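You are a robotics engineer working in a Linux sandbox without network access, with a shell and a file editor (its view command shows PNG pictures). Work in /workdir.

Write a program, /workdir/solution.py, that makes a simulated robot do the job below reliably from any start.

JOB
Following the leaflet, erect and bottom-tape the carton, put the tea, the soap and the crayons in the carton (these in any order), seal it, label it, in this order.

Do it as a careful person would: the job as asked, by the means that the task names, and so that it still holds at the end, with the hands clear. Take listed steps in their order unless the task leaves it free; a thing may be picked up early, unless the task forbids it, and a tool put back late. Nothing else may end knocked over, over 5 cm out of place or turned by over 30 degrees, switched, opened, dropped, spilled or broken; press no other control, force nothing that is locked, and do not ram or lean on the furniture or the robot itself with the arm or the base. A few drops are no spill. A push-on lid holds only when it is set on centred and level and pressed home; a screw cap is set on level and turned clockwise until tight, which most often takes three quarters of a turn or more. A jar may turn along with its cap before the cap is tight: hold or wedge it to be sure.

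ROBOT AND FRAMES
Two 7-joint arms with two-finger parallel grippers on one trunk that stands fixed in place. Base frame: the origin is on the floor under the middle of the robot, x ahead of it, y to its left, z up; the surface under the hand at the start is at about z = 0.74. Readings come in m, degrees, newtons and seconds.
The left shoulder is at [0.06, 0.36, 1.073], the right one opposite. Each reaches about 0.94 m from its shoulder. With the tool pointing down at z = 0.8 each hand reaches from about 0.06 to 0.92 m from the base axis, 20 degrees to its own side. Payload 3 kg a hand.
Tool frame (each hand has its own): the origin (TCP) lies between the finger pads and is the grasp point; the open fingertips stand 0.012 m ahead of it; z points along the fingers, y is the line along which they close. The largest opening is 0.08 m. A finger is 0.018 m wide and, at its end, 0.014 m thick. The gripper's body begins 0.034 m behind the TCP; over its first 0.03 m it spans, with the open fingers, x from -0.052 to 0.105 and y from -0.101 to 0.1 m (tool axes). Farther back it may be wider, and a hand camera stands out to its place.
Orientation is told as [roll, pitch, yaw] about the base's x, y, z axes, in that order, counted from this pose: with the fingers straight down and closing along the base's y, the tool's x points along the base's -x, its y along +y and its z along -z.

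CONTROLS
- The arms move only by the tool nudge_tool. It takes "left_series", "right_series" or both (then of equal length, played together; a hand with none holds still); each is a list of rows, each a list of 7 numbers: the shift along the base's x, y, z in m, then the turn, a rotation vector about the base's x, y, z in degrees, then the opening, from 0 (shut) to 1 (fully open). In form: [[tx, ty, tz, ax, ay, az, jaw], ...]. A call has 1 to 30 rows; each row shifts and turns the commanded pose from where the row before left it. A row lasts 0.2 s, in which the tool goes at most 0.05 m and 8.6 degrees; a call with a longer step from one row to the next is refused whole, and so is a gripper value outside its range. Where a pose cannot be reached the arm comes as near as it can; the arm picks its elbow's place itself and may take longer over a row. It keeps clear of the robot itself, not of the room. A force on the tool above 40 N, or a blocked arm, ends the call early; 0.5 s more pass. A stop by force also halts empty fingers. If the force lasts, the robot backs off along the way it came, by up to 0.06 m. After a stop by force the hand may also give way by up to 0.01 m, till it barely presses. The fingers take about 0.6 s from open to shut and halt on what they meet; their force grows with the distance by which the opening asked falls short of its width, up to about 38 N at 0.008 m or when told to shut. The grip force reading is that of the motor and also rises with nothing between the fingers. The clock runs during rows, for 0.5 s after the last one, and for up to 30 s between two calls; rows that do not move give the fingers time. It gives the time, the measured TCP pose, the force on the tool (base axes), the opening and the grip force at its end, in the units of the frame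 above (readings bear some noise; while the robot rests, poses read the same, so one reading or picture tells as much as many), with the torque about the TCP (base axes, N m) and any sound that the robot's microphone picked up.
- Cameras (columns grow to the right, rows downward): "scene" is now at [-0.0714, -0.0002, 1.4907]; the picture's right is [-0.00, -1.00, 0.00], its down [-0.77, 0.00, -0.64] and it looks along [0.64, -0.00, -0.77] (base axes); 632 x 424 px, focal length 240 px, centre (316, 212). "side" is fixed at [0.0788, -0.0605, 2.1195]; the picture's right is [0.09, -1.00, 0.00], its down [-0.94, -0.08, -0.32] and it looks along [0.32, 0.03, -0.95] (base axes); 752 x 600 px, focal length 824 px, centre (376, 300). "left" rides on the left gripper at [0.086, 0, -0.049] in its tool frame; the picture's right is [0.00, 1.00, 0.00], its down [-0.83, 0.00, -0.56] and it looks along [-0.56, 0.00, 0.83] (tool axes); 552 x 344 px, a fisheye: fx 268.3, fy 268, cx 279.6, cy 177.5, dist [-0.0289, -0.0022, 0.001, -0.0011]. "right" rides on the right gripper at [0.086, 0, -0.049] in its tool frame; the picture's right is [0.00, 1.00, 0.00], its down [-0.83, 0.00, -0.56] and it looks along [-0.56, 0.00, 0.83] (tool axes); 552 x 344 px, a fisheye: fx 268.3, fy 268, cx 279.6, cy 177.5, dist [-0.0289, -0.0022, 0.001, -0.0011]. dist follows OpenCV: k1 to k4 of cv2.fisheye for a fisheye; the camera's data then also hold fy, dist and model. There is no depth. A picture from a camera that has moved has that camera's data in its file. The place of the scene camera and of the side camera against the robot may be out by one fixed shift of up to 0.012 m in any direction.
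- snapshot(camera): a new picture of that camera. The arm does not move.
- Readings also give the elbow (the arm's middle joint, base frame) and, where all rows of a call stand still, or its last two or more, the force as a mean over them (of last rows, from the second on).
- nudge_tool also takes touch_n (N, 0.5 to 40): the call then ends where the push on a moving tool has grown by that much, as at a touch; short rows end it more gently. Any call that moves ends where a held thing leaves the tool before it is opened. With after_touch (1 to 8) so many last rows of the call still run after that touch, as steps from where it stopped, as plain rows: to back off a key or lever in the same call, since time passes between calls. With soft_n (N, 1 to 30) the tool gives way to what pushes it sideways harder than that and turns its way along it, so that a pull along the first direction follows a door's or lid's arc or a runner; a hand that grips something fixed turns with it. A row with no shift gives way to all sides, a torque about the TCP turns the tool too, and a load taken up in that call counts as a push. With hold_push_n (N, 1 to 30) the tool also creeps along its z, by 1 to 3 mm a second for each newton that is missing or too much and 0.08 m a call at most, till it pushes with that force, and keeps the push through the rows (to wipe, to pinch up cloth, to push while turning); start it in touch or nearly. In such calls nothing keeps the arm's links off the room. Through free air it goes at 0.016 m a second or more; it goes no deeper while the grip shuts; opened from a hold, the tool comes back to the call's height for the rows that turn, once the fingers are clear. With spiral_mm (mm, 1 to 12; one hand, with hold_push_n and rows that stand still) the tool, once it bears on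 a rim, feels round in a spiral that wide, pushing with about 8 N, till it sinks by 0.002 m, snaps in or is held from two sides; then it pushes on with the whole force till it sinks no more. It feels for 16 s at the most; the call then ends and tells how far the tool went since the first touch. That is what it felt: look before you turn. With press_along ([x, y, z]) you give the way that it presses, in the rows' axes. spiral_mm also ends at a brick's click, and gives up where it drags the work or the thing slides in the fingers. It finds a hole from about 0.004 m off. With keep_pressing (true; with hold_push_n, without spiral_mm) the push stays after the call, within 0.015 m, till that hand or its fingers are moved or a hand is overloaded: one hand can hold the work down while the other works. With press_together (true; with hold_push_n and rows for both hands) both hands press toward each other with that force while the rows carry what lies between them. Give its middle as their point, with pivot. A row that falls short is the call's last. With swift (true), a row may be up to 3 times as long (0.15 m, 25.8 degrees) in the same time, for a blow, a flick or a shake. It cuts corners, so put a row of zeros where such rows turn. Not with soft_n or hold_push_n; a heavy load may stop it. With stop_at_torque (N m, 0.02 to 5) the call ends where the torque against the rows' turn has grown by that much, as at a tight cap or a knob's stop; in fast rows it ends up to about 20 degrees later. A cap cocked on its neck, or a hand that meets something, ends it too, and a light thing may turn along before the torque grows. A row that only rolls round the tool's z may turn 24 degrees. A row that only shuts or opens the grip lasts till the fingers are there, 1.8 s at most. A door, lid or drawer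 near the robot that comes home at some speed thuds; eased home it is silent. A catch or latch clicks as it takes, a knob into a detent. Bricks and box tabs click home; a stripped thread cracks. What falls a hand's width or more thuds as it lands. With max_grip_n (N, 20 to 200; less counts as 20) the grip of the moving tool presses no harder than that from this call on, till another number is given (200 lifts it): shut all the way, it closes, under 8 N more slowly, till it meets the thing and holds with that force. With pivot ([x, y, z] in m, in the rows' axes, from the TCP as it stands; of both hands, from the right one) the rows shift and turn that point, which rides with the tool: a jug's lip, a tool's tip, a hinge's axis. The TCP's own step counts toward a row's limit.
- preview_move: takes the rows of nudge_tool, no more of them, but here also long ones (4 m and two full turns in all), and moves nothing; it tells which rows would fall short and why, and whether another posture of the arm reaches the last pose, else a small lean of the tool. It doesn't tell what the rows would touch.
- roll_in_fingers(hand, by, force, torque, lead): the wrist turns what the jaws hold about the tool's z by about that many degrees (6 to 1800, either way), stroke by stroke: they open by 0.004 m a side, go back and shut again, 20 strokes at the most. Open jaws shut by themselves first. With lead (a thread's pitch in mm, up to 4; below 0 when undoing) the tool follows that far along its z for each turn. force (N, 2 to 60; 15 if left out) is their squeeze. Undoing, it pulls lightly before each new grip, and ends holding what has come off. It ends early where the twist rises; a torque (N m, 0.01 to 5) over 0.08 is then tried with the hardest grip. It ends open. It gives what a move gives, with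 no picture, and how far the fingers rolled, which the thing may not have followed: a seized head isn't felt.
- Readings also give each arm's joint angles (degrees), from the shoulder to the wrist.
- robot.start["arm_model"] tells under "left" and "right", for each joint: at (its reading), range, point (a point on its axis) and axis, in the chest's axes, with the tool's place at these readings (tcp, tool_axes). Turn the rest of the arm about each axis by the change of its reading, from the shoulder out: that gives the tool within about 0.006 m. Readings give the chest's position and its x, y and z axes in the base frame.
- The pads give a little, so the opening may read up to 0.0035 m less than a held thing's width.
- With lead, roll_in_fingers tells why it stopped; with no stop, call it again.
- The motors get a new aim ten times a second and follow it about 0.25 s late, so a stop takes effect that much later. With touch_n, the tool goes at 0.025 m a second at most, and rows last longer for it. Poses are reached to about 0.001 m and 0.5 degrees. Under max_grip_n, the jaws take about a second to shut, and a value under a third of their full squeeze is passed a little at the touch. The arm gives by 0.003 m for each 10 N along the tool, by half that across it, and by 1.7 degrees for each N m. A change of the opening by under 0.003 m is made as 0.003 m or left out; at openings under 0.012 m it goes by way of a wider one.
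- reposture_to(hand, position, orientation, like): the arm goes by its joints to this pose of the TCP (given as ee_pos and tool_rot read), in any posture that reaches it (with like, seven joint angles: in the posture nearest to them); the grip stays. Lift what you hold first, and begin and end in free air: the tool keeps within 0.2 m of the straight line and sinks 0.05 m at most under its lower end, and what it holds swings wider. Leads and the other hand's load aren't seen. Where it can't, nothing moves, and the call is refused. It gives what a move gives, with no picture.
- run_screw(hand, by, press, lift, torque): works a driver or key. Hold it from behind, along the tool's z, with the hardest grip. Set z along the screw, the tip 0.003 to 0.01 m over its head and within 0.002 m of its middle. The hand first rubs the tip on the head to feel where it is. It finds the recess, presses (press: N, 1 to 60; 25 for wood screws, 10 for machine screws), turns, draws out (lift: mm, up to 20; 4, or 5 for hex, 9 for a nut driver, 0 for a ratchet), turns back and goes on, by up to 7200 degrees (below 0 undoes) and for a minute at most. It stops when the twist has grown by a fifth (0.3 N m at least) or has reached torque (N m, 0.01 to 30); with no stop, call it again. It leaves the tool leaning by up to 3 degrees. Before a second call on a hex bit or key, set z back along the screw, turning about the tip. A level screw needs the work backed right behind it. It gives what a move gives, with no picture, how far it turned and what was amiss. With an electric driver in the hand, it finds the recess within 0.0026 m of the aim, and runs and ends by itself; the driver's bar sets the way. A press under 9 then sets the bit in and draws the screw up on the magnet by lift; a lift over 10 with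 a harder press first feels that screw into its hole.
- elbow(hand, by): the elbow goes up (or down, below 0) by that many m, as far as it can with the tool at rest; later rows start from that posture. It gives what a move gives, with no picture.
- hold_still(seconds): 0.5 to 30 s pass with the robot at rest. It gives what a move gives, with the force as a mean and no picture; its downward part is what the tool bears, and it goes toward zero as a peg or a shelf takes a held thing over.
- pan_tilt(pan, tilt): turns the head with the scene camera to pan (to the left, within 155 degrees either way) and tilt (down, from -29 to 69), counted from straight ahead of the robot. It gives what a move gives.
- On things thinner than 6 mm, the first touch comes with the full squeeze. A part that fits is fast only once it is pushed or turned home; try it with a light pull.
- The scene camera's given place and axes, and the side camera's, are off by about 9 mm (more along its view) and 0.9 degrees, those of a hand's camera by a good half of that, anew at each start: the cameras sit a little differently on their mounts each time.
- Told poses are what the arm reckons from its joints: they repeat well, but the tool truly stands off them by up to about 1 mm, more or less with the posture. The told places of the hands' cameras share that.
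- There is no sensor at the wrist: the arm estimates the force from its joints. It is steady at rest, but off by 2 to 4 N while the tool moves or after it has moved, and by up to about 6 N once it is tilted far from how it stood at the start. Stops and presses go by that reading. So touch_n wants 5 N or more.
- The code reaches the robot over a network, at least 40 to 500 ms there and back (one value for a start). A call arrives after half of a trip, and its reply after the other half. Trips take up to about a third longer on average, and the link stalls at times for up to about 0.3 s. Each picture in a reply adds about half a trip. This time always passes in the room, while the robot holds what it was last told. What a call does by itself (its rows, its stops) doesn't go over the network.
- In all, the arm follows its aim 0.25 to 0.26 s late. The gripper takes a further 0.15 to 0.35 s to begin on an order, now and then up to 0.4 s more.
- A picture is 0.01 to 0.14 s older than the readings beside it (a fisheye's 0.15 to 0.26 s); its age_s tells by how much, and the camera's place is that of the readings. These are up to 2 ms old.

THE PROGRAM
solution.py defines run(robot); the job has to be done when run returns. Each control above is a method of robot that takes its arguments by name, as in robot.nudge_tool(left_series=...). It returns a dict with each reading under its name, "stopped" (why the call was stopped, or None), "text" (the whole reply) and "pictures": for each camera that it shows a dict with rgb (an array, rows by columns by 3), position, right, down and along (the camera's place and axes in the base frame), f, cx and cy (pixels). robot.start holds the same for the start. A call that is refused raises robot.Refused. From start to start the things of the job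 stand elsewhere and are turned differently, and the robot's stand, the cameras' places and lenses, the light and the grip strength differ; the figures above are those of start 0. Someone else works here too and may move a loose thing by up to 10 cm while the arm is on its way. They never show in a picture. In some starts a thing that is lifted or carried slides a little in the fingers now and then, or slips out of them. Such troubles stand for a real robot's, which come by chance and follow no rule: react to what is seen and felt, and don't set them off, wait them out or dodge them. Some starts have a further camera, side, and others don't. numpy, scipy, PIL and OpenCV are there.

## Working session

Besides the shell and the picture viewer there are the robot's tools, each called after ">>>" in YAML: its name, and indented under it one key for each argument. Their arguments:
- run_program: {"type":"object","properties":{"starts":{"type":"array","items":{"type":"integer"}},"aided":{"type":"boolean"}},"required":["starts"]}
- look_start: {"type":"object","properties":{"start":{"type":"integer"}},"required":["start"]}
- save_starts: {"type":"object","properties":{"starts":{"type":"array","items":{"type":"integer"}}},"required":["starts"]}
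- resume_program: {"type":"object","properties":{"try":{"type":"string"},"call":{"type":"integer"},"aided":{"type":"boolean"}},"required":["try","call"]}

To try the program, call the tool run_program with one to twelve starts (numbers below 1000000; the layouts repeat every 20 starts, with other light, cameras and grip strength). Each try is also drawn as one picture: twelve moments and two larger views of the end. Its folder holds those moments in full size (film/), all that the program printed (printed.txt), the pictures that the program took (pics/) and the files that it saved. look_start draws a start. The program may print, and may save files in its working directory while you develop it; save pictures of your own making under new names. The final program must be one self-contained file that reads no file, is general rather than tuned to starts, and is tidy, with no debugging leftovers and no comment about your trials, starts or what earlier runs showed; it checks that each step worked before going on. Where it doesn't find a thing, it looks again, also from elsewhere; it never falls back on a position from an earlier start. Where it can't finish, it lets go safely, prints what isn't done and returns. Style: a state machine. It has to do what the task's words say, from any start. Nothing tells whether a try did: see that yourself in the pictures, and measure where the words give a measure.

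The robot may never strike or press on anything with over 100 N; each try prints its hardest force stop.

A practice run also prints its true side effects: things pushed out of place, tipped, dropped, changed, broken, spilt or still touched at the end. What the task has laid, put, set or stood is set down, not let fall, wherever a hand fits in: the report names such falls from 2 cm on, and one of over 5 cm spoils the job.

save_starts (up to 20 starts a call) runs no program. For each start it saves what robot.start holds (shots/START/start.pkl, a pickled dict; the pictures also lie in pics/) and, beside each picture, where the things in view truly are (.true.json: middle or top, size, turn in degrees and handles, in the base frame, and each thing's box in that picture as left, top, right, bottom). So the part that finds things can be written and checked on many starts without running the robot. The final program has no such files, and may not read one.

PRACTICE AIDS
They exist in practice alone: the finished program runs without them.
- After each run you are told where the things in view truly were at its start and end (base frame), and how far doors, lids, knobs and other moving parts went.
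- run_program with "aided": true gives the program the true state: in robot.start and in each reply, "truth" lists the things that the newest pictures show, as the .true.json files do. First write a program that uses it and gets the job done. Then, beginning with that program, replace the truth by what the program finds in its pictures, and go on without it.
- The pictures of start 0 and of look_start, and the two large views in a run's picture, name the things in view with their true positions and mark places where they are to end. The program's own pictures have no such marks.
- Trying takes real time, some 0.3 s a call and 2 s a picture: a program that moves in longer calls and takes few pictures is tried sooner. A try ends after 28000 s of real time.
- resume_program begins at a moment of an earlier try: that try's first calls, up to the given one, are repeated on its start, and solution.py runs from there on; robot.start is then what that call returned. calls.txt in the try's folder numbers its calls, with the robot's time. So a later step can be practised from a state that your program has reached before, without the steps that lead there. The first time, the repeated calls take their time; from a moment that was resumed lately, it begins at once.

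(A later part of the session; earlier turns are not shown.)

>>> resume_program:
  try: "040_start10"
  call: 189
  aided: true

```text
start 10: the program ran to its end; ended at 354 s after 17 calls; force stops 0; side effects: none; picture: runs/042_start10/film.png
truly, at the start (base frame, m): tea middle [0.734, -0.096, 0.77], turned 19.0 degrees; carton inside top [0.594, 0.245, 0.813], turned -88.0 degrees; soap middle [0.515, -0.2, 0.757], turned -90.0 degrees; crayons middle [0.497, -0.355, 0.754], turned -38.0 degrees; return waybill middle [0.665, -0.24, 0.815], turned -90.0 degrees; carton left bottom flap middle [0.555, 0.274, 0.748], turned to 0.0 degrees (shut 90.0, open 0.0); carton front bottom flap middle [0.552, 0.244, 0.742], turned to 0.0 degrees (shut 90.0, open 0.0); carton left wall middle [0.637, 0.277, 0.748], turned to 2.0 degrees (shut 90.0, open 0.0); carton back bottom flap middle [0.557, 0.104, 0.751], turned to 0.0 degrees (shut 90.0, open 0.0); label feeder middle [0.691, -0.24, 0.777], turned -90.0 degrees; carton right bottom flap middle [0.562, 0.074, 0.744], turned to -0.0 degrees (shut 90.0, open 0.0); red tape gun middle [0.634, 0.454, 0.769], turned 10.0 degrees; carton back wall middle [0.644, 0.107, 0.751], turned to 178.0 degrees (shut 90.0, open 0.0); carton left top flap middle [0.72, 0.28, 0.748], turned to 0.0 degrees (shut 90.0, open 0.0); carton front top flap middle [0.725, 0.25, 0.742], turned to 0.0 degrees (shut 90.0, open 0.0); carton right wall middle [0.645, 0.077, 0.744], turned to 2.0 degrees (shut 90.0, open 0.0)
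truly, at the end (base frame, m): carton middle [0.534, 0.162, 0.792], turned 6.0 degrees; tea middle [0.49, 0.086, 0.777], turned 96.0 degrees; carton inside top [0.542, 0.091, 0.748], turned 6.0 degrees; soap middle [0.515, -0.2, 0.757], turned -90.0 degrees; crayons middle [0.497, -0.355, 0.754], turned -38.0 degrees; return waybill middle [0.665, -0.24, 0.815], turned -90.0 degrees; carton back top flap middle [0.556, -0.013, 0.857], turned to -66.6 degrees (shut 90.0, open 0.0); carton left top flap middle [0.442, 0.08, 0.875], turned to -1.1 degrees (shut 90.0, open 0.0); carton back wall middle [0.553, 0.019, 0.792], turned to 91.6 degrees (shut 90.0, open 0.0); carton left wall middle [0.442, 0.08, 0.792], turned to 88.4 degrees (shut 90.0, open 0.0); carton right top flap middle [0.645, 0.101, 0.875], turned to 0.3 degrees (shut 90.0, open 0.0); carton front top flap middle [0.531, 0.194, 0.857], turned to -66.6 degrees (shut 90.0, open 0.0); carton back bottom flap middle [0.549, 0.055, 0.742], turned to 90.1 degrees (shut 90.0, open 0.0); carton left bottom flap middle [0.478, 0.085, 0.746], turned to 89.8 degrees (shut 90.0, open 0.0); red tape gun middle [0.633, 0.454, 0.769], turned 10.0 degrees; carton right wall middle [0.645, 0.101, 0.792], turned to 88.4 degrees (shut 90.0, open 0.0)
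truly, parts that move: carton left bottom flap turns from 90 (shut) to 0 (open) degrees: 0 at the start, 0 to 89.9 on the way, 89.8 at the end; carton front bottom flap turns from 90 (shut) to 0 (open) degrees: 0 at the start, 0 to 90.2 on the way, 90.2 at the end; carton left wall turns from 90 (shut) to 0 (open) degrees: 2 at the start, 2 to 88.4 on the way, 88.4 at the end; carton back bottom flap turns from 90 (shut) to 0 (open) degrees: 0 at the start, 0 to 90.2 on the way, 90.1 at the end; carton right bottom flap turns from 90 (shut) to 0 (open) degrees: -0 at the start, -0 to 89.9 on the way, 89.8 at the end; carton back wall turns from 90 (shut) to 0 (open) degrees: 178 at the start, 91.6 to 178 on the way, 91.6 at the end; carton left top flap turns from 90 (shut) to 0 (open) degrees: 0 at the start, -1.1 to 0 on the way, -1.1 at the end; carton front top flap turns from 90 (shut) to 0 (open) degrees: 0 at the start, -115.5 to 0.7 on the way, -66.6 at the end
```

```bash
cd /workdir; bash L; bash M 3 0.8 right
```

```text
/workdir/runs/042_start10
   tube [0.5436 0.0908 0.792 ] yaw 5.9 th 88.4  bb=90 fb=90
4  | l [0.5322 0.209  0.8395] e[0.7 0.9 3.1] F[ 0.9 -0.6  8. ] w0.0 | r [ 0.5572 -0.0269  0.8392] e[ 1.5 -0.4  2.8] F[0.7 1.1 7.2] w0.0
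   tube [0.5439 0.0898 0.792 ] yaw 5.9 th 88.4  bb=90 fb=90 rb=90 bt=-115 ft=-116
   tube [0.5436 0.0898 0.792 ] yaw 5.9 th 88.4  bb=90 lb=90 rb=90 bt=-67 ft=-67
10 tea | r [ 0.7394 -0.1096  0.7985] e[ 0.8 -0.4 -0.5] F[ 0.2 -0.3  1.6] w0.0485
11 tea | r [0.5034 0.0859 0.8405] e[-0.4  0.2 -0.5] F[0.6 0.6 0.2] w0.0485
12 tea | r [0.5046 0.0872 0.8125] e[0.8 1.5 4.5] F[-2.2  0.2 12.5] w0.0485
{'name': 'tea', 'centre': [0.49, 0.085, 0.784], 'size': [0.05, 0.075, 0.06], 'yaw': 96.0, 'tilt': 0, 'foot_top_z': [0.754, 0.814]}
   tube [0.5436 0.0898 0.792 ] yaw 5.9 th 88.4  bb=90 fb=90 lb=90 rb=90 bt=-84 ft=-83
{'name': 'tea', 'centre': [0.49, 0.086, 0.777], 'size': [0.05, 0.075, 0.06], 'yaw': 96.0, 'tilt': 0, 'foot_top_z': [0.747, 0.807]}
   tube [0.5436 0.0898 0.792 ] yaw 5.9 th 88.4  bb=90 fb=90 lb=90 rb=90 bt=-67 ft=-67
  # 17 ['right hand out of reach, approached as far as the arm can: row 14 (row 14: joint 2, 7 at its end (1 is at the shoulder); short by 0.014 m and 9.0 degrees)']
Traceback (most recent call last):
  File "solution.py", line 137, in run
    try: main(Bot(robot))
         ~~~~^^^^^^^^^^^^
  File "solution.py", line 174, in main
    b.go(right=[(g * V(1, 1, 0) + UP * 1.0, R, 1.0), (g + UP * 0.03,), (g,)]); b.move('right', jaw=0.0); b.rep(name, ['right'])
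    ~~~~^^^^^^^^^^^^^^^^^^^^^^^^^^^^^^^^^^^^^^^^^^^^^^^^^^^^^^^^^^^^^^^^^^^^^
  File "solution.py", line 121, in go
    if any('out of reach' in k for k in s.last): raise RuntimeError('SHORT')
                                                 ^^^^^^^^^^^^^^^^^^^^^^^^^^^
RuntimeError: SHORT
```

View /tmp/a.png

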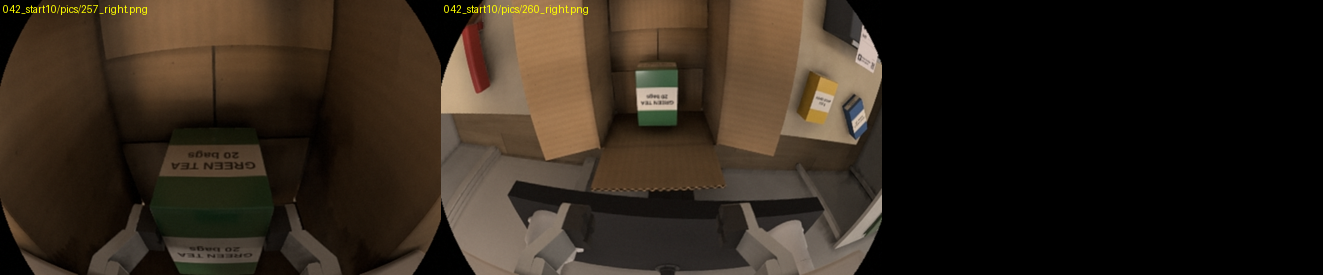

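```bash
cd /workdir; ls; ls dev; cat dev/base1.py
```

```text
L
M
S
dev
pics
runs
shots
solution.py
start0
base0.py
base1.py
cam.py
dry.py
e1.py
e10.py
e11.py
e12.py
e13.py
e14.py
e15.py
e16.py
e17.py
e18.py
e19.py
e2.py
e20.py
e21.py
e22.py
e23.py
e24.py
e25.py
e26.py
e27.py
e28.py
e29.py
e3.py
e30.py
e4.py
e5.py
e6.py
e7.py
e8.py
e9.py
k1.py
kin.py
lay.py
mont.py
truth.py
import numpy as np, cv2, pickle
from scipy.spatial.transform import Rotation as Rot
np.set_printoptions(precision=4, suppress=True, linewidth=200)
R0 = np.diag([-1.0, 1.0, -1.0])
UP = np.array([0, 0, 1.0])
HANDS = ('left', 'right')
def V(*a): return np.array(a, float)
def rpy(r, p, y): return Rot.from_euler('xyz', [r, p, y], degrees=True).as_matrix() @ R0
def rot(axis, deg): return Rot.from_rotvec(unit(axis) * np.radians(deg)).as_matrix()
def unit(v):
    v = np.asarray(v, float); return v / np.linalg.norm(v)
def tool(z, x):
    z = unit(z); x = np.array(x, float); x = unit(x - z * (x @ z)); return np.stack([x, np.cross(z, x), z], 1)
def sind(a): return np.sin(np.radians(a))
def cosd(a): return np.cos(np.radians(a))
CAM_P = np.array([0.086, 0, -0.049]); CAM_R = np.array([[0, 1, 0], [-0.827, 0, -0.562], [-0.562, 0, 0.827]]).T
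def look_pose(eye, target, down):
    al = unit(np.array(target) - eye); d = np.array(down, float); d = unit(d - al * (d @ al)); r = np.cross(d, al)
    R = np.stack([r, d, al], 1) @ CAM_R.T
    R = Rot.from_matrix(R).as_matrix()
    return np.array(eye) - R @ CAM_P, R
def axis_turn(a, t):
    K = np.array([[0, -a[2], a[1]], [a[2], 0, -a[0]], [-a[1], a[0], 0]])
    return np.eye(3) + np.sin(t) * K + (1 - np.cos(t)) * K @ K
def hand_spheres(width):
    S = []
    for y in (-0.08, -0.055, -0.028, 0, 0.028, 0.055, 0.08):
        S += [(0, y, -0.056, 0.023), (0, y * 0.95, -0.087, 0.026)]
    S += [(-0.032, 0, -0.063, 0.027), (0.09, 0, -0.068, 0.022), (0.055, 0, -0.085, 0.012), (0, 0, -0.135, 0.046), (0, 0, -0.18, 0.046), (0, 0, -0.235, 0.05)]
    for s in (-1, 1):
        S += [(0, s * (width / 2 + 0.007), 0.003, 0.009), (0, s * (width / 2 + 0.016), -0.022, 0.011)]
    return np.array(S)
class Kin:
    def __init__(s, start, h):
        m = start['arm_model'][h]; c = np.array(start['chest position'])
        s.q0 = np.array(m['at']); s.lim = np.array(m['range']); s.P = np.array(m['point']) + c
        s.A = np.array(m['axis']); s.A /= np.linalg.norm(s.A, axis=1, keepdims=True)
        s.tcp = np.array(m['tcp']) + c; s.R = Rot.from_matrix(np.array(m['tool_axes']).T).as_matrix(); s.h = h
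    def fk(s, q):
        R = np.eye(3); t = np.zeros(3); P = []; A = []
        for p, a, d in zip(s.P, s.A, np.radians(q - s.q0)):
            P.append(R @ p + t); A.append(R @ a); Q = axis_turn(a, d)
            t = t + R @ (p - Q @ p); R = R @ Q
        return R @ s.tcp + t, R @ s.R, np.array(P), np.array(A)
    def ik(s, q, p, R, n=30):
        q = np.array(q, float)
        for _ in range(n):
            p1, R1, P, A = s.fk(q)
            e = np.r_[p - p1, 0.3 * Rot.from_matrix(R @ R1.T).as_rotvec()]
            if np.linalg.norm(e) < 2e-4: break
            J = np.c_[np.cross(A, p1 - P), 0.3 * A].T
            w = np.ones(7)
            for _ in range(3):
                Jw = J * w; dq = np.degrees(w * (Jw.T @ np.linalg.solve(Jw @ Jw.T + 1e-4 * np.eye(6), e)))
                dq *= min(1, 12 / np.abs(dq).max())
                out = ((q + dq < s.lim[:, 0]) | (q + dq > s.lim[:, 1])) & (w > 0.5)
                if not out.any(): break
                w[out] = 0.02
            q = np.clip(q + dq, s.lim[:, 0], s.lim[:, 1])
        return q, np.linalg.norm(e)
    def spheres(s, q, width=0.0):
        p, R, P, A = s.fk(np.array(q, float))
        H = hand_spheres(width); S = [np.c_[H[:, :3] @ R.T + p, H[:, 3]]]
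        S.append([[*(p + R @ np.array([0, y, -0.135])), 0.022] for y in (-0.08, -0.055, 0.055, 0.08)])
        f = A[4] * np.sign(A[4] @ (P[4] - P[3])); a6 = A[5] * (1 if s.h == 'right' else -1); W = P[4]
        L = [(W, 0.052), (W + 0.045 * a6, 0.052), (W + 0.08 * a6, 0.05), (W + 0.08 * a6 - 0.06 * f, 0.04), (W + 0.07 * a6 - 0.12 * f, 0.04), (W + 0.035 * a6 - 0.18 * f, 0.05),
             (W - 0.23 * f, 0.06), (W - 0.3 * f, 0.06), (P[3] + 0.05 * A[3], 0.065), (P[3] - 0.05 * A[3], 0.065), ((W + p - R[:, 2] * 0.207) / 2, 0.05)]
        L += [(P[1] + (P[2] - P[1]) * k, 0.065) for k in (0.25, 0.5, 0.75)] + [(P[1] + A[1] * k, 0.07) for k in (-0.06, 0.06)]
        S.append([[*c, r] for c, r in L])
        return np.vstack(S)
def gap(S1, S2):
    D = np.linalg.norm(S1[:, None, :3] - S2[None, :, :3], axis=2) - S1[:, None, 3] - S2[None, :, 3]
    return D.min()
class Bot:
    def __init__(s, robot):
        s.r = robot; s.last = robot.start; s.T = {}; s.n = 0
        s.jaw = {h: min(1, robot.start[h + '_width'] / 0.08) if robot.start[h + '_grasp_force'] < 5 else 0.0 for h in HANDS}
        s.cmd = {h: s.pose(h) for h in HANDS}
        s.note(robot.start); s.kin = {h: Kin(robot.start, h) for h in HANDS} if 'arm_model' in robot.start else None; s.mingap = -0.004
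    def note(s, r):
        for t in r.get('truth') or []: s.T[t['name']] = t
    def pose(s, h): return np.array(s.last[h + '_ee_pos']), rpy(*s.last[h + '_tool_rot'])
    def force(s, h): return np.array(s.last[h + '_wrist_force'])
    def snap(s, c):
        r = s.r.snapshot(camera=c); s.n += 1; s.note(r); return r['pictures'][c]
    def call(s, name, **kw):
        s.last = getattr(s.r, name)(**kw); s.n += 1; s.note(s.last); return s.last
    def go(s, left=None, right=None, step=0.045, astep=8, **kw):
        """left/right: list of (p, R, jaw) waypoints, same length"""
        W = {h: w for h, w in (('left', left), ('right', right)) if w is not None}
        rows = {h: [] for h in W}
        for i in range(len(next(iter(W.values())))):
            D = {}; n = 1
            for h in W:
                p, R, j = (list(W[h][i]) + [None, None])[:3]
                p0, Ra = s.cmd[h]
                p = p0 if p is None else np.array(p, float); R = Ra if R is None else R
                if j is not None: s.jaw[h] = j
                d = p - p0; rv = Rot.from_matrix(R @ Ra.T).as_rotvec(degrees=True)
                n = int(max(n, np.ceil(np.linalg.norm(d) / step), np.ceil(np.linalg.norm(rv) / astep)))
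                D[h] = d, rv; s.cmd[h] = p, R
            for h in W: rows[h] += [[*map(float, D[h][0] / n), *map(float, D[h][1] / n), float(s.jaw[h])]] * n
        N = len(rows[h])
        if s.kin:
            q = {h: np.array(s.last[h + '_joint angles']) for h in HANDS}; c = {h: s.kin[h].fk(q[h])[:2] for h in HANDS}; G = []
            for i in range(N):
                for h in W:
                    r = np.array(rows[h][i]); c[h] = c[h][0] + r[:3], Rot.from_rotvec(r[3:6], degrees=True).as_matrix() @ c[h][1]; q[h], e = s.kin[h].ik(q[h], *c[h])
                G.append(gap(*[s.kin[h].spheres(q[h], 0.08 * (rows[h][i][6] if h in W else s.jaw[h])) for h in HANDS]))
            if min(G) < 0.012: print('  gap', s.n + 1, round(min(G), 3), 'row', np.argmin(G), 'of', N)
            if min(G) < s.mingap: raise RuntimeError('GAP')
        for k in range(0, N, 30):
            s.call('nudge_tool', **{h + '_series': rows[h][k:k + 30] for h in W}, **kw)
            extra = [l for l in s.last['text'].split('\n') if not l.startswith(('left_', 'right_', 'chest', 'head', 'time', 'stops so')) and 'allow a turn' not in l]
            if extra and not s.last['stopped']: print('  #', s.n, extra)
            if s.last['stopped']:
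                print('  STOP', s.n, s.last['stopped'][:90])
                if 'touch_n' not in kw: raise RuntimeError('STOP')
                for h in W: s.cmd[h] = s.pose(h)
                return False
            if any('out of reach' in k for k in s.last): raise RuntimeError('SHORT')
        return True
    def move(s, h, p=None, R=None, jaw=None, **kw): return s.go(**{h: [(p, R, jaw)]}, **kw)
    def rep(s, tag='', hands=HANDS):
        o = f'{s.n} {tag}'
        for h in hands:
            p, R = s.pose(h)
            o += f" | {h[0]} {p} e{np.round((p - s.cmd[h][0]) * 1000, 1)} F{s.force(h)} w{s.last[h + '_width']}"
        print(o)
    def carton(s, tag=''):
        ab = lambda n: ''.join(w[0] for w in n.split()[1:3])
        print('   ', tag, ' '.join(f"{ab(n)}={t['now']:.0f}" for n, t in sorted(s.T.items(), key=lambda q: q[0].split()[2:3]) if 'now' in t), s.T['carton inside'].get('top'), s.T['carton inside'].get('yaw'))
import builtins, traceback
LOG = []
def print(*a): LOG.append(' '.join(str(x) for x in a))
def run(robot):
    try: main(Bot(robot))
    except Exception: print(traceback.format_exc())
    open('log.txt', 'w').write('\n'.join(LOG) + '\n')
def gunR(d, a):
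    gx = cosd(a) * d - sind(a) * UP; gz = np.cross(d, UP)
    return np.stack([gx, np.cross(gz, gx), gz], 1)
ROLLER = V(0.177, -0.037, 0.003)
def gunP(p, a, d=V(-1, 0, 0)):
    G = gunR(d, a); return p - G @ ROLLER, G @ R0
def lean(u, t, cam=-1):
    u = unit(u); return tool(u * sind(t) - UP * cosd(t), cam * (u * cosd(t) + UP * sind(t)))
def at(p, R, off=(0, 0, 0.012)): return p - R @ np.array(off, float), R
def tube(b, look=True):
    if look: b.T = {}; b.snap('scene'); b.snap('side')
    T = b.T; w = {k: np.array(T[f'carton {k} wall']['centre']) for k in ('left', 'right', 'back') if f'carton {k} wall' in T}
    k = next(iter(w)); t = T[f'carton {k} wall']; th = t['now'] if k != 'back' else 180 - t['now']; yc = -unit(t['axis'])
    if 'left' in w and 'right' in w: xc = unit(w['right'] - w['left'])
    else:
        n = [n for n in T if n.startswith(('carton front', 'carton back')) and 'flap' in n][0]
        xc = unit(T[n]['axis']) * (1 if ('back' in n) == ('bottom' in n) else -1)
    zc = np.cross(xc, yc); s = cosd(th) * xc + sind(th) * zc
    m = np.mean([w[k] + {'left': 0.1 * xc, 'right': -0.1 * xc, 'back': -0.07 * s}[k] for k in w], 0)
    print('   tube', m, 'yaw', round(np.degrees(np.arctan2(xc[1], xc[0])), 1), 'th', th, yc if abs(yc[2]) < 0.9999 else '', ' '.join(f"{''.join(w[0] for w in n.split()[1:3])}={t['now']:.0f}" for n, t in sorted(T.items(), key=lambda q: q[0].split()[::-1]) if 'flap' in n and abs(t['now']) > 3))
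    return V(m[0], m[1], 0.74), unit(xc * V(1, 1, 0)), th
X = V(1, 0, 0); Y = V(0, 1, 0)
```

```bash
cd /workdir/dev; for f in e13 e15 e16 e17 e18 e19 e21 e22; do echo "#### $f"; cat $f.py; done
```

```text
#### e13
def main(b):
    c = V(0.639, 0.247, 0.74); ex = V(cosd(-88), sind(-88), 0); ey = np.cross(UP, ex)
    C = lambda x, y, z: c + x * ex + y * ey + z * UP
    RA = lean(ex, 26); RG = lambda t: tool(ey * sind(t) - UP * cosd(t), ex)
    b.go(left=[([0.5, 0.45, 1.05], rpy(0, 0, -88), 0.7)], right=[([0.5, -0.2, 1.0], RG(15), 0.75)])
    b.snap('side'); b.snap('scene')
    xg = 0.12; pad = (0, 0.03, 0.005)
    b.go(left=[at(C(-0.01, 0, 0.1), RA), at(C(-0.01, 0, 0.02), RA)], right=[at(C(xg, -0.133, 0.1), RG(15), pad), at(C(xg, -0.133, 0.012), RG(15), pad)])
    b.move('left', *at(C(-0.01, 0, 0.003), RA), step=0.004); b.rep(); b.carton()
    P = lambda a, t, r: at(C(xg, -0.051 - r * cosd(a), 0.009 + r * sind(a)), RG(t), pad)
    for a, t, r in ((3, 15, 0.066), (12, 15, 0.066), (25, 15, 0.066), (40, 18, 0.066), (55, 22, 0.066), (65, 25, 0.064), (65, 25, 0.042)):
        b.move('right', *P(a, t, r), step=0.006); b.rep(a, ['right']); b.carton()
    b.move('right', C(xg, -0.049 - 0.047 * cosd(65), 0.01 + 0.047 * sind(65)), jaw=0.0, step=0.008); b.move('right'); b.rep(); b.carton()
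    b.go(left=[(b.cmd['left'][0] + UP * 0.06,), (C(-0.2, 0, 0.16), lean(ex, 50), 1.0)]); b.carton()
    b.move('right', b.cmd['right'][0] + UP * 0.08, RG(15), step=0.02); b.carton()
    m = V(0.55, 0.12, 0.74)
    def S(th, a=28, dz=0):
        xc = rot(UP, -th / 2) @ V(0, -1, 0); zc = np.cross(UP, xc); w = -cosd(th) * xc - sind(th) * zc
        B0 = m - 0.1 * xc - 0.07 * w; f = cosd(a) * UP + sind(a) * zc
        G = B0 + 0.08 * xc + (0.172 + dz) * UP + 0.047 * f + 0.002 * zc, tool(-f, xc)
        n = cosd(th) * zc - sind(th) * xc
        F = at(B0 + 0.115 * w + 0.004 * n + 0.15 * UP, lean(V(0, -1, 0), 70), (0, 0.04, 0.011))
        return G, F
    b.move('right', *S(3, dz=0.03)[0], step=0.02); b.rep(); b.carton(); b.snap('scene')
    for n in ('back top', 'back bottom', 'left top'): print(b.T.get(f'carton {n} flap',{}).get('pivot'))
    b.move('right', *S(3)[0], step=0.01); b.rep(); b.carton()
    F = S(-8)[1]
    b.go(left=[(F[0] + V(0, 0.08, 0), F[1]), F], step=0.02); b.snap('left')
    t0 = 3
    for th in (20, 45, 70, 90, 110, 125, 140):
        W = [S(t) for t in np.linspace(t0, th, 5)]; t0 = th
        b.go(right=[w[0] for w in W], left=[w[1] for w in W], step=0.006); b.rep(th); b.carton(b.last['right_ft_torque'])
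        if th in (45, 90, 140): b.snap('scene')
#### e15
m = V(0.55, 0.12, 0.74)
def S(th, a=28, dz=0.003, s=0.115):
    xc = rot(UP, -th / 2) @ V(0, -1, 0); zc = np.cross(UP, xc); w = -cosd(th) * xc - sind(th) * zc
    B0 = m - 0.1 * xc - 0.07 * w; f = cosd(a) * UP + sind(a) * zc
    G = B0 + 0.08 * xc + (0.172 + dz) * UP + 0.047 * f + 0.002 * zc, tool(-f, xc)
    n = cosd(th) * zc - sind(th) * xc
    F = at(B0 + s * w + 0.004 * n + 0.18 * UP, lean(V(0, -1, 0), 78), (0, 0.04, 0.011))
    return G, F
def main(b):
    b.snap('scene'); b.snap('side')
    G, F = S(3)
    b.go(left=[(F[0] + V(0.02, 0.08, 0), F[1]), (F[0] + V(0.02, 0, 0), F[1])], right=[G, G], step=0.02)
    W = [S(t) for t in np.linspace(3, 90, 10)]
    b.go(right=[w[0] for w in W], left=[w[1] for w in W], step=0.008); b.rep(); b.call('hold_still', seconds=2); tube(b)
    W = [S(t) for t in np.linspace(90, 35, 6)]
    b.go(right=[w[0] for w in W], left=[w[1] for w in W], step=0.008); tube(b, 0)
    b.move('right', jaw=0.5); b.move('right', b.cmd['right'][0] + UP * 0.07)
    c, xc, th = tube(b)
    u = rot(UP, th / 2) @ xc
    def Q(t, back=0.0, s=0.033):
        v = np.cross(UP, u); e = u * (0.17 - s) * cosd(t / 2) - v * 0.03 * sind(t / 2) + u * (0.0035 * sind(t / 2) + back)
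        j = min(1, (2 * s * sind(t / 2) + 0.007 * cosd(t / 2)) / 0.08)
        return at(c - e + 0.15 * UP, lean(u, 80)) + (j,), at(c + e + 0.15 * UP, lean(-u, 80, 1)) + (j,)
    l, r = Q(th, 0.045)
    b.go(left=[l[:2] + (1,)] * 2, right=[(r[0] + UP * 0.17, lean(-u, 20, 1), 1), r[:2]])
    t0 = th
    for t1 in (th, 90, 130, 155):
        W = [Q(t) for t in np.linspace(t0, t1, 6)]; t0 = t1
        b.go(left=[w[0] for w in W], right=[w[1] for w in W], step=0.008); b.rep(t1); tube(b, t1 > 150)
    b.call('hold_still', seconds=5)
    W = [Q(t) for t in np.linspace(t0, 70, 8)]
    b.go(left=[w[0] for w in W], right=[w[1] for w in W], step=0.008); tube(b)
#### e16
def main(b):
    c, xc, th = tube(b)
    diag = lambda t: np.sqrt(0.04 + 0.0196 + 0.056 * cosd(t))
    u = unit(0.2 * xc + 0.14 * rot(UP, th) @ xc)
    def Q(t, back=0.0):
        e = u * (diag(t) / 2 + 0.001 + back); w = rot(UP, np.interp(t, (110, 160), (0, 20))) @ u
        return at(c - e + 0.15 * UP, lean(w, 80)) + (0.0,), at(c + e + 0.15 * UP, lean(-w, 80, 1)) + (0.0,)
    l, r = Q(th, 0.03)
    b.go(left=[l[:2] + (1,), l], right=[(r[0] + UP * 0.17, lean(-u, 20, 1), 0), r[:2]])
    t0 = th
    for t1, hold in ((th, 0), (90, 0), (130, 0), (150, 4), (70, 0), (158, 4), (70, 0), (165, 4), (70, 0)):
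        W = [Q(t) for t in np.linspace(t0, t1, 6)]; t0 = t1
        b.go(left=[w[0] for w in W], right=[w[1] for w in W], step=0.008); b.rep(t1)
        if hold: b.call('hold_still', seconds=hold)
        tube(b, t1 == 158)
    tube(b)
#### e17
def main(b):
    c, xc, th = tube(b); b.rep()
    pl, pr = b.cmd['left'][0], b.cmd['right'][0]; u = unit((pr - pl) * V(1, 1, 0))
    for hold in (0, 5, 20, 30):
        if hold: b.call('hold_still', seconds=hold)
        b.go(left=[(pl - u * 0.085,)], right=[(pr + u * 0.085,)], step=0.01); tube(b, 0)
        if hold == 30: break
        b.go(left=[(pl,)], right=[(pr,)], step=0.008); tube(b, 0); b.rep()
    tube(b)
#### e18
def main(b):
    c, xc, th = tube(b); zc = np.cross(UP, xc); yaw = np.degrees(np.arctan2(xc[1], xc[0]))
    def G(c, yaw, z):
        xc = rot(UP, yaw) @ X
        return c - 0.07 * np.cross(UP, xc) + z * UP, tool(-UP, -xc)
    b.go(left=[(b.cmd['left'][0] + UP * 0.18, lean(-Y, 30), 0.6), G(c, yaw, 0.3), G(c, yaw, 0.228)],
         right=[(b.cmd['right'][0] + V(0, -0.08, 0.15), lean(Y, 30, 1)), (V(0.55, -0.25, 1.05), rpy(0, 0, 0)), (V(0.55, -0.25, 1.05), rpy(0, 0, 90))])
    b.move('left', jaw=0.0); b.rep()
    m = V(0.57, 0.09, 0.74)
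    b.go(left=[G(c + (m - c) * k, yaw + (-180 - yaw) * k, 0.229) for k in np.linspace(0, 1, 10)]); b.move('left', jaw=0.4)
    b.go(left=[G(m, -180, 0.28)])
    c, xc, th = tube(b)
    def Sp(s, a, r=0.055):
        return at(c + s * Y * (0.068 + r * sind(a)) + UP * (0.172 + r * cosd(a)), lean(-s * Y, 20), (0.009, 0, 0.012)) + (0.0,)
    up = lambda w, d: (w[0] + UP * d,) + w[1:]
    b.go(left=[up(Sp(1, -15), 0.05), Sp(1, -15)], right=[up(Sp(-1, 0), 0.05), Sp(-1, 0)]); b.snap('scene')
    A = np.linspace(0, 1, 12)
    b.go(left=[Sp(1, 80 * k) for k in A], right=[Sp(-1, 25 + 55 * k) for k in A]); b.rep(); tube(b, 0)
    b.go(left=[Sp(1, a) for a in (60, 45, 30)] + [up(Sp(1, 30), 0.06), (V(0.55, 0.4, 1.05),)], right=[Sp(-1, a) for a in (60, 45, 30)] + [up(Sp(-1, 30), 0.06)] * 2)
    c, xc, th = tube(b)
    R = rpy(0, 0, 90)
    for s, amax in ((-1, 135), (1, 155)):
        H = c + s * 0.098 * X + 0.168 * UP + 0.02 * Y
        E = lambda a, r: at(H - s * X * r * sind(a) + UP * r * cosd(a), R)
        Fp = lambda a, r: at(H - s * X * (r * sind(a) - 0.0035 * cosd(a) + (0.012 if a > 90 else -0.012)) + UP * (r * cosd(a) + 0.0035 * sind(a)), R)
        b.go(right=[E(0, 0.11), E(0, 0.08)])
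        b.go(right=[E(a, 0.073) for a in (0, 5, 10, 20, 30)], step=0.006); b.rep(30, ['right']); tube(b, 0)
        b.go(right=[Fp(a, r) for a, r in ((50, 0.07), (70, 0.062), (89, 0.06), (91, 0.038), (110, 0.036), (amax, 0.035))], step=0.006); b.rep(amax, ['right']); tube(b)
        b.call('hold_still', seconds=6)
        b.go(right=[E(90, 0.05), E(50, 0.08), E(30, 0.12)], step=0.02); tube(b, 0)
    tube(b)
#### e19
def main(b):
    R = rpy(0, 0, 90)
    for s in (-1, 1):
        c, xc, th = tube(b)
        H = c + s * 0.098 * X + 0.168 * UP + 0.005 * Y
        E = lambda a, r, o=0.0: at(H - s * X * (r * sind(a) - 0.002 * cosd(a) + o) + UP * (r * cosd(a) + 0.0035 * sind(a)), R)
        b.go(right=[E(0, 0.11, -0.003), E(0, 0.08, -0.003)])
        for a in (0, 10, 20, 30, 45, 60, 75, 90):
            b.go(right=[E(a, np.interp(a, (20, 60), (0.069, 0.075)), -0.003)], step=0.004); b.rep(a, ['right']); tube(b, 0)
        b.go(right=[E(a, 0.059, 0.013) for a in (100, 110)], step=0.008); b.rep(110, ['right']); tube(b, 0)
        b.go(right=[E(a, 0.075, -0.003) for a in range(90, 39, -10)] + [E(20, 0.12)], step=0.015); tube(b, 0)
    c, xc, th = tube(b)
    P = lambda d: at(c + 0.012 * Y + UP * (0.1715 - d), R)
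    b.move('right', *P(-0.07), 1.0); b.move('right')
    for d in (0, 0.015, 0.025, 0.03, 0.035, 0.04):
        b.move('right', *P(d), step=0.005); b.rep(d, ['right']); tube(b, 0)
        if np.linalg.norm(b.force('right')) > 22: break
    b.call('hold_still', seconds=8); b.snap('scene')
    b.move('right', *P(-0.1), step=0.02); tube(b)
#### e21
def main(b):
    print(b.kin is not None)
    c, xc, th = tube(b); A_ = -xc; N = np.cross(UP, A_)
    P = lambda d: at(c - 0.045 * N + UP * (0.1715 - d), lean(N, 0))
    def Sp(s, a, t, cam, dz=0):
        r = np.interp(a, (-30, 50), (0.066, 0.05))
        return at(c + s * N * (0.07 - r * sind(a) + 0.0035 * cosd(a)) + UP * (0.172 + dz + r * cosd(a) + 0.0035 * sind(a)), lean(-s * N, t, cam), (-0.008 * cam * np.clip((a + t - 90) / 20, -1, 1), 0, 0.012)) + (0.0,)
    SL = lambda a, dz=0: Sp(1, a, np.interp(a, (-40, 0, 60), (85, 70, 62)), 1, dz=dz)
    SR = lambda a, dz=0: Sp(-1, a, np.interp(a, (-40, 0, 60), (85, 70, 62)), 1, dz=dz)
    out = lambda s, w: (w[0] + s * N * 0.04 + UP * 0.07,) + w[1:]
    b.go(left=[(None, rpy(0, 0, 0)), out(1, SL(-55)), SL(-55)], right=[P(-0.1) + (1,), P(-0.07), P(-0.06)])
    b.move('right', *P(0.02), step=0.01); tube(b, 0)
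    for A in ((-40, -20, 0), (15, 30), (45, 60), (75, 88)):
        b.go(left=[SL(a) for a in A], step=0.008); b.rep(A); tube(b, 0)
    b.go(left=[SL(90, -0.007)]); b.rep(); c, xc, th = tube(b)
    b.go(right=[P(-0.1), (P(-0.12)[0] - N * 0.25,), (None, rpy(0, 0, 0)), (None, SR(-55)[1]), out(-1, SR(-55)), SR(-55)])
    for A in ((-40, -20, 0), (15, 30), (45, 60), (75, 88)):
        b.go(right=[SR(a) for a in A], step=0.008); b.rep(A); tube(b, 0)
    b.go(right=[SR(90, -0.007)]); b.rep(); b.call('hold_still', seconds=8); tube(b)
    A = (75, 60, 45, 30, 10)
    b.go(left=[SL(a) for a in A] + [(c + 0.25 * N + 0.33 * UP,), (None, rpy(0, 0, 0), 0.7)], right=[SR(a) for a in A] + [(c - 0.25 * N + 0.33 * UP,), (None, rpy(0, 0, 0), 0.5)]); tube(b)
#### e22
def main(b):
    c, xc, th = tube(b); A = -xc; N = np.cross(UP, A)
    g = V(0.634, 0.454, 0.769); G = rot(UP, 10); grip = V(-0.035, -0.016, -0.003); R = G @ R0
    b.go(left=[(g + G @ grip + UP * 0.2, R, 0.7), (g + G @ grip,)]); b.move('left', jaw=0.0)
    b.go(left=[(g + G @ grip + UP * 0.1,), (V(0.55, 0.42, 1.05),), (V(0.5, 0.42, 1.1), rpy(0, 0, -90)), gunP(c - 0.15 * A + 0.28 * N + 0.17 * UP, 100, -A), gunP(c - 0.15 * A + 0.17 * UP, 100, -A)])
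    RH = lean(-A, 20); P = lambda d: at(c + 0.075 * A + UP * (0.1755 - d), RH, (0.008, 0, 0.012))
    b.go(right=[(V(0.62, -0.15, 1.05), rpy(0, 0, 90), 0.55), (None, RH), P(-0.09), P(-0.05)]); b.move('right', *P(0.007), step=0.008); b.rep(); tube(b)
    print(b.last['left_joint angles'], b.last['right_joint angles'])
    Q = lambda x, z, a=100: gunP(c + x * A + z * UP, a, -A)
    b.move('left', *Q(-0.125, 0.125)); b.rep()
    b.move('left', *Q(-0.105, 0.125), step=0.003, touch_n=6); b.rep(); p, R = b.pose('left'); x0 = (p + R @ R0 @ ROLLER - c) @ A; print('x0', x0); tube(b)
    for z in (0.14, 0.16, 0.175):
        b.move('left', *Q(x0, z), step=0.005); b.rep(z)
    tube(b)
    for a in (30, 60, 90):
        b.move('left', *Q(x0 + 0.008 - 0.008 * cosd(a), 0.1755 + 0.008 * sind(a)), step=0.005); b.rep(a)
    for x in (-0.08, -0.05, -0.02):
        b.move('left', *Q(x, 0.1835), step=0.005); b.rep(x)
    tube(b); b.snap('right')
```

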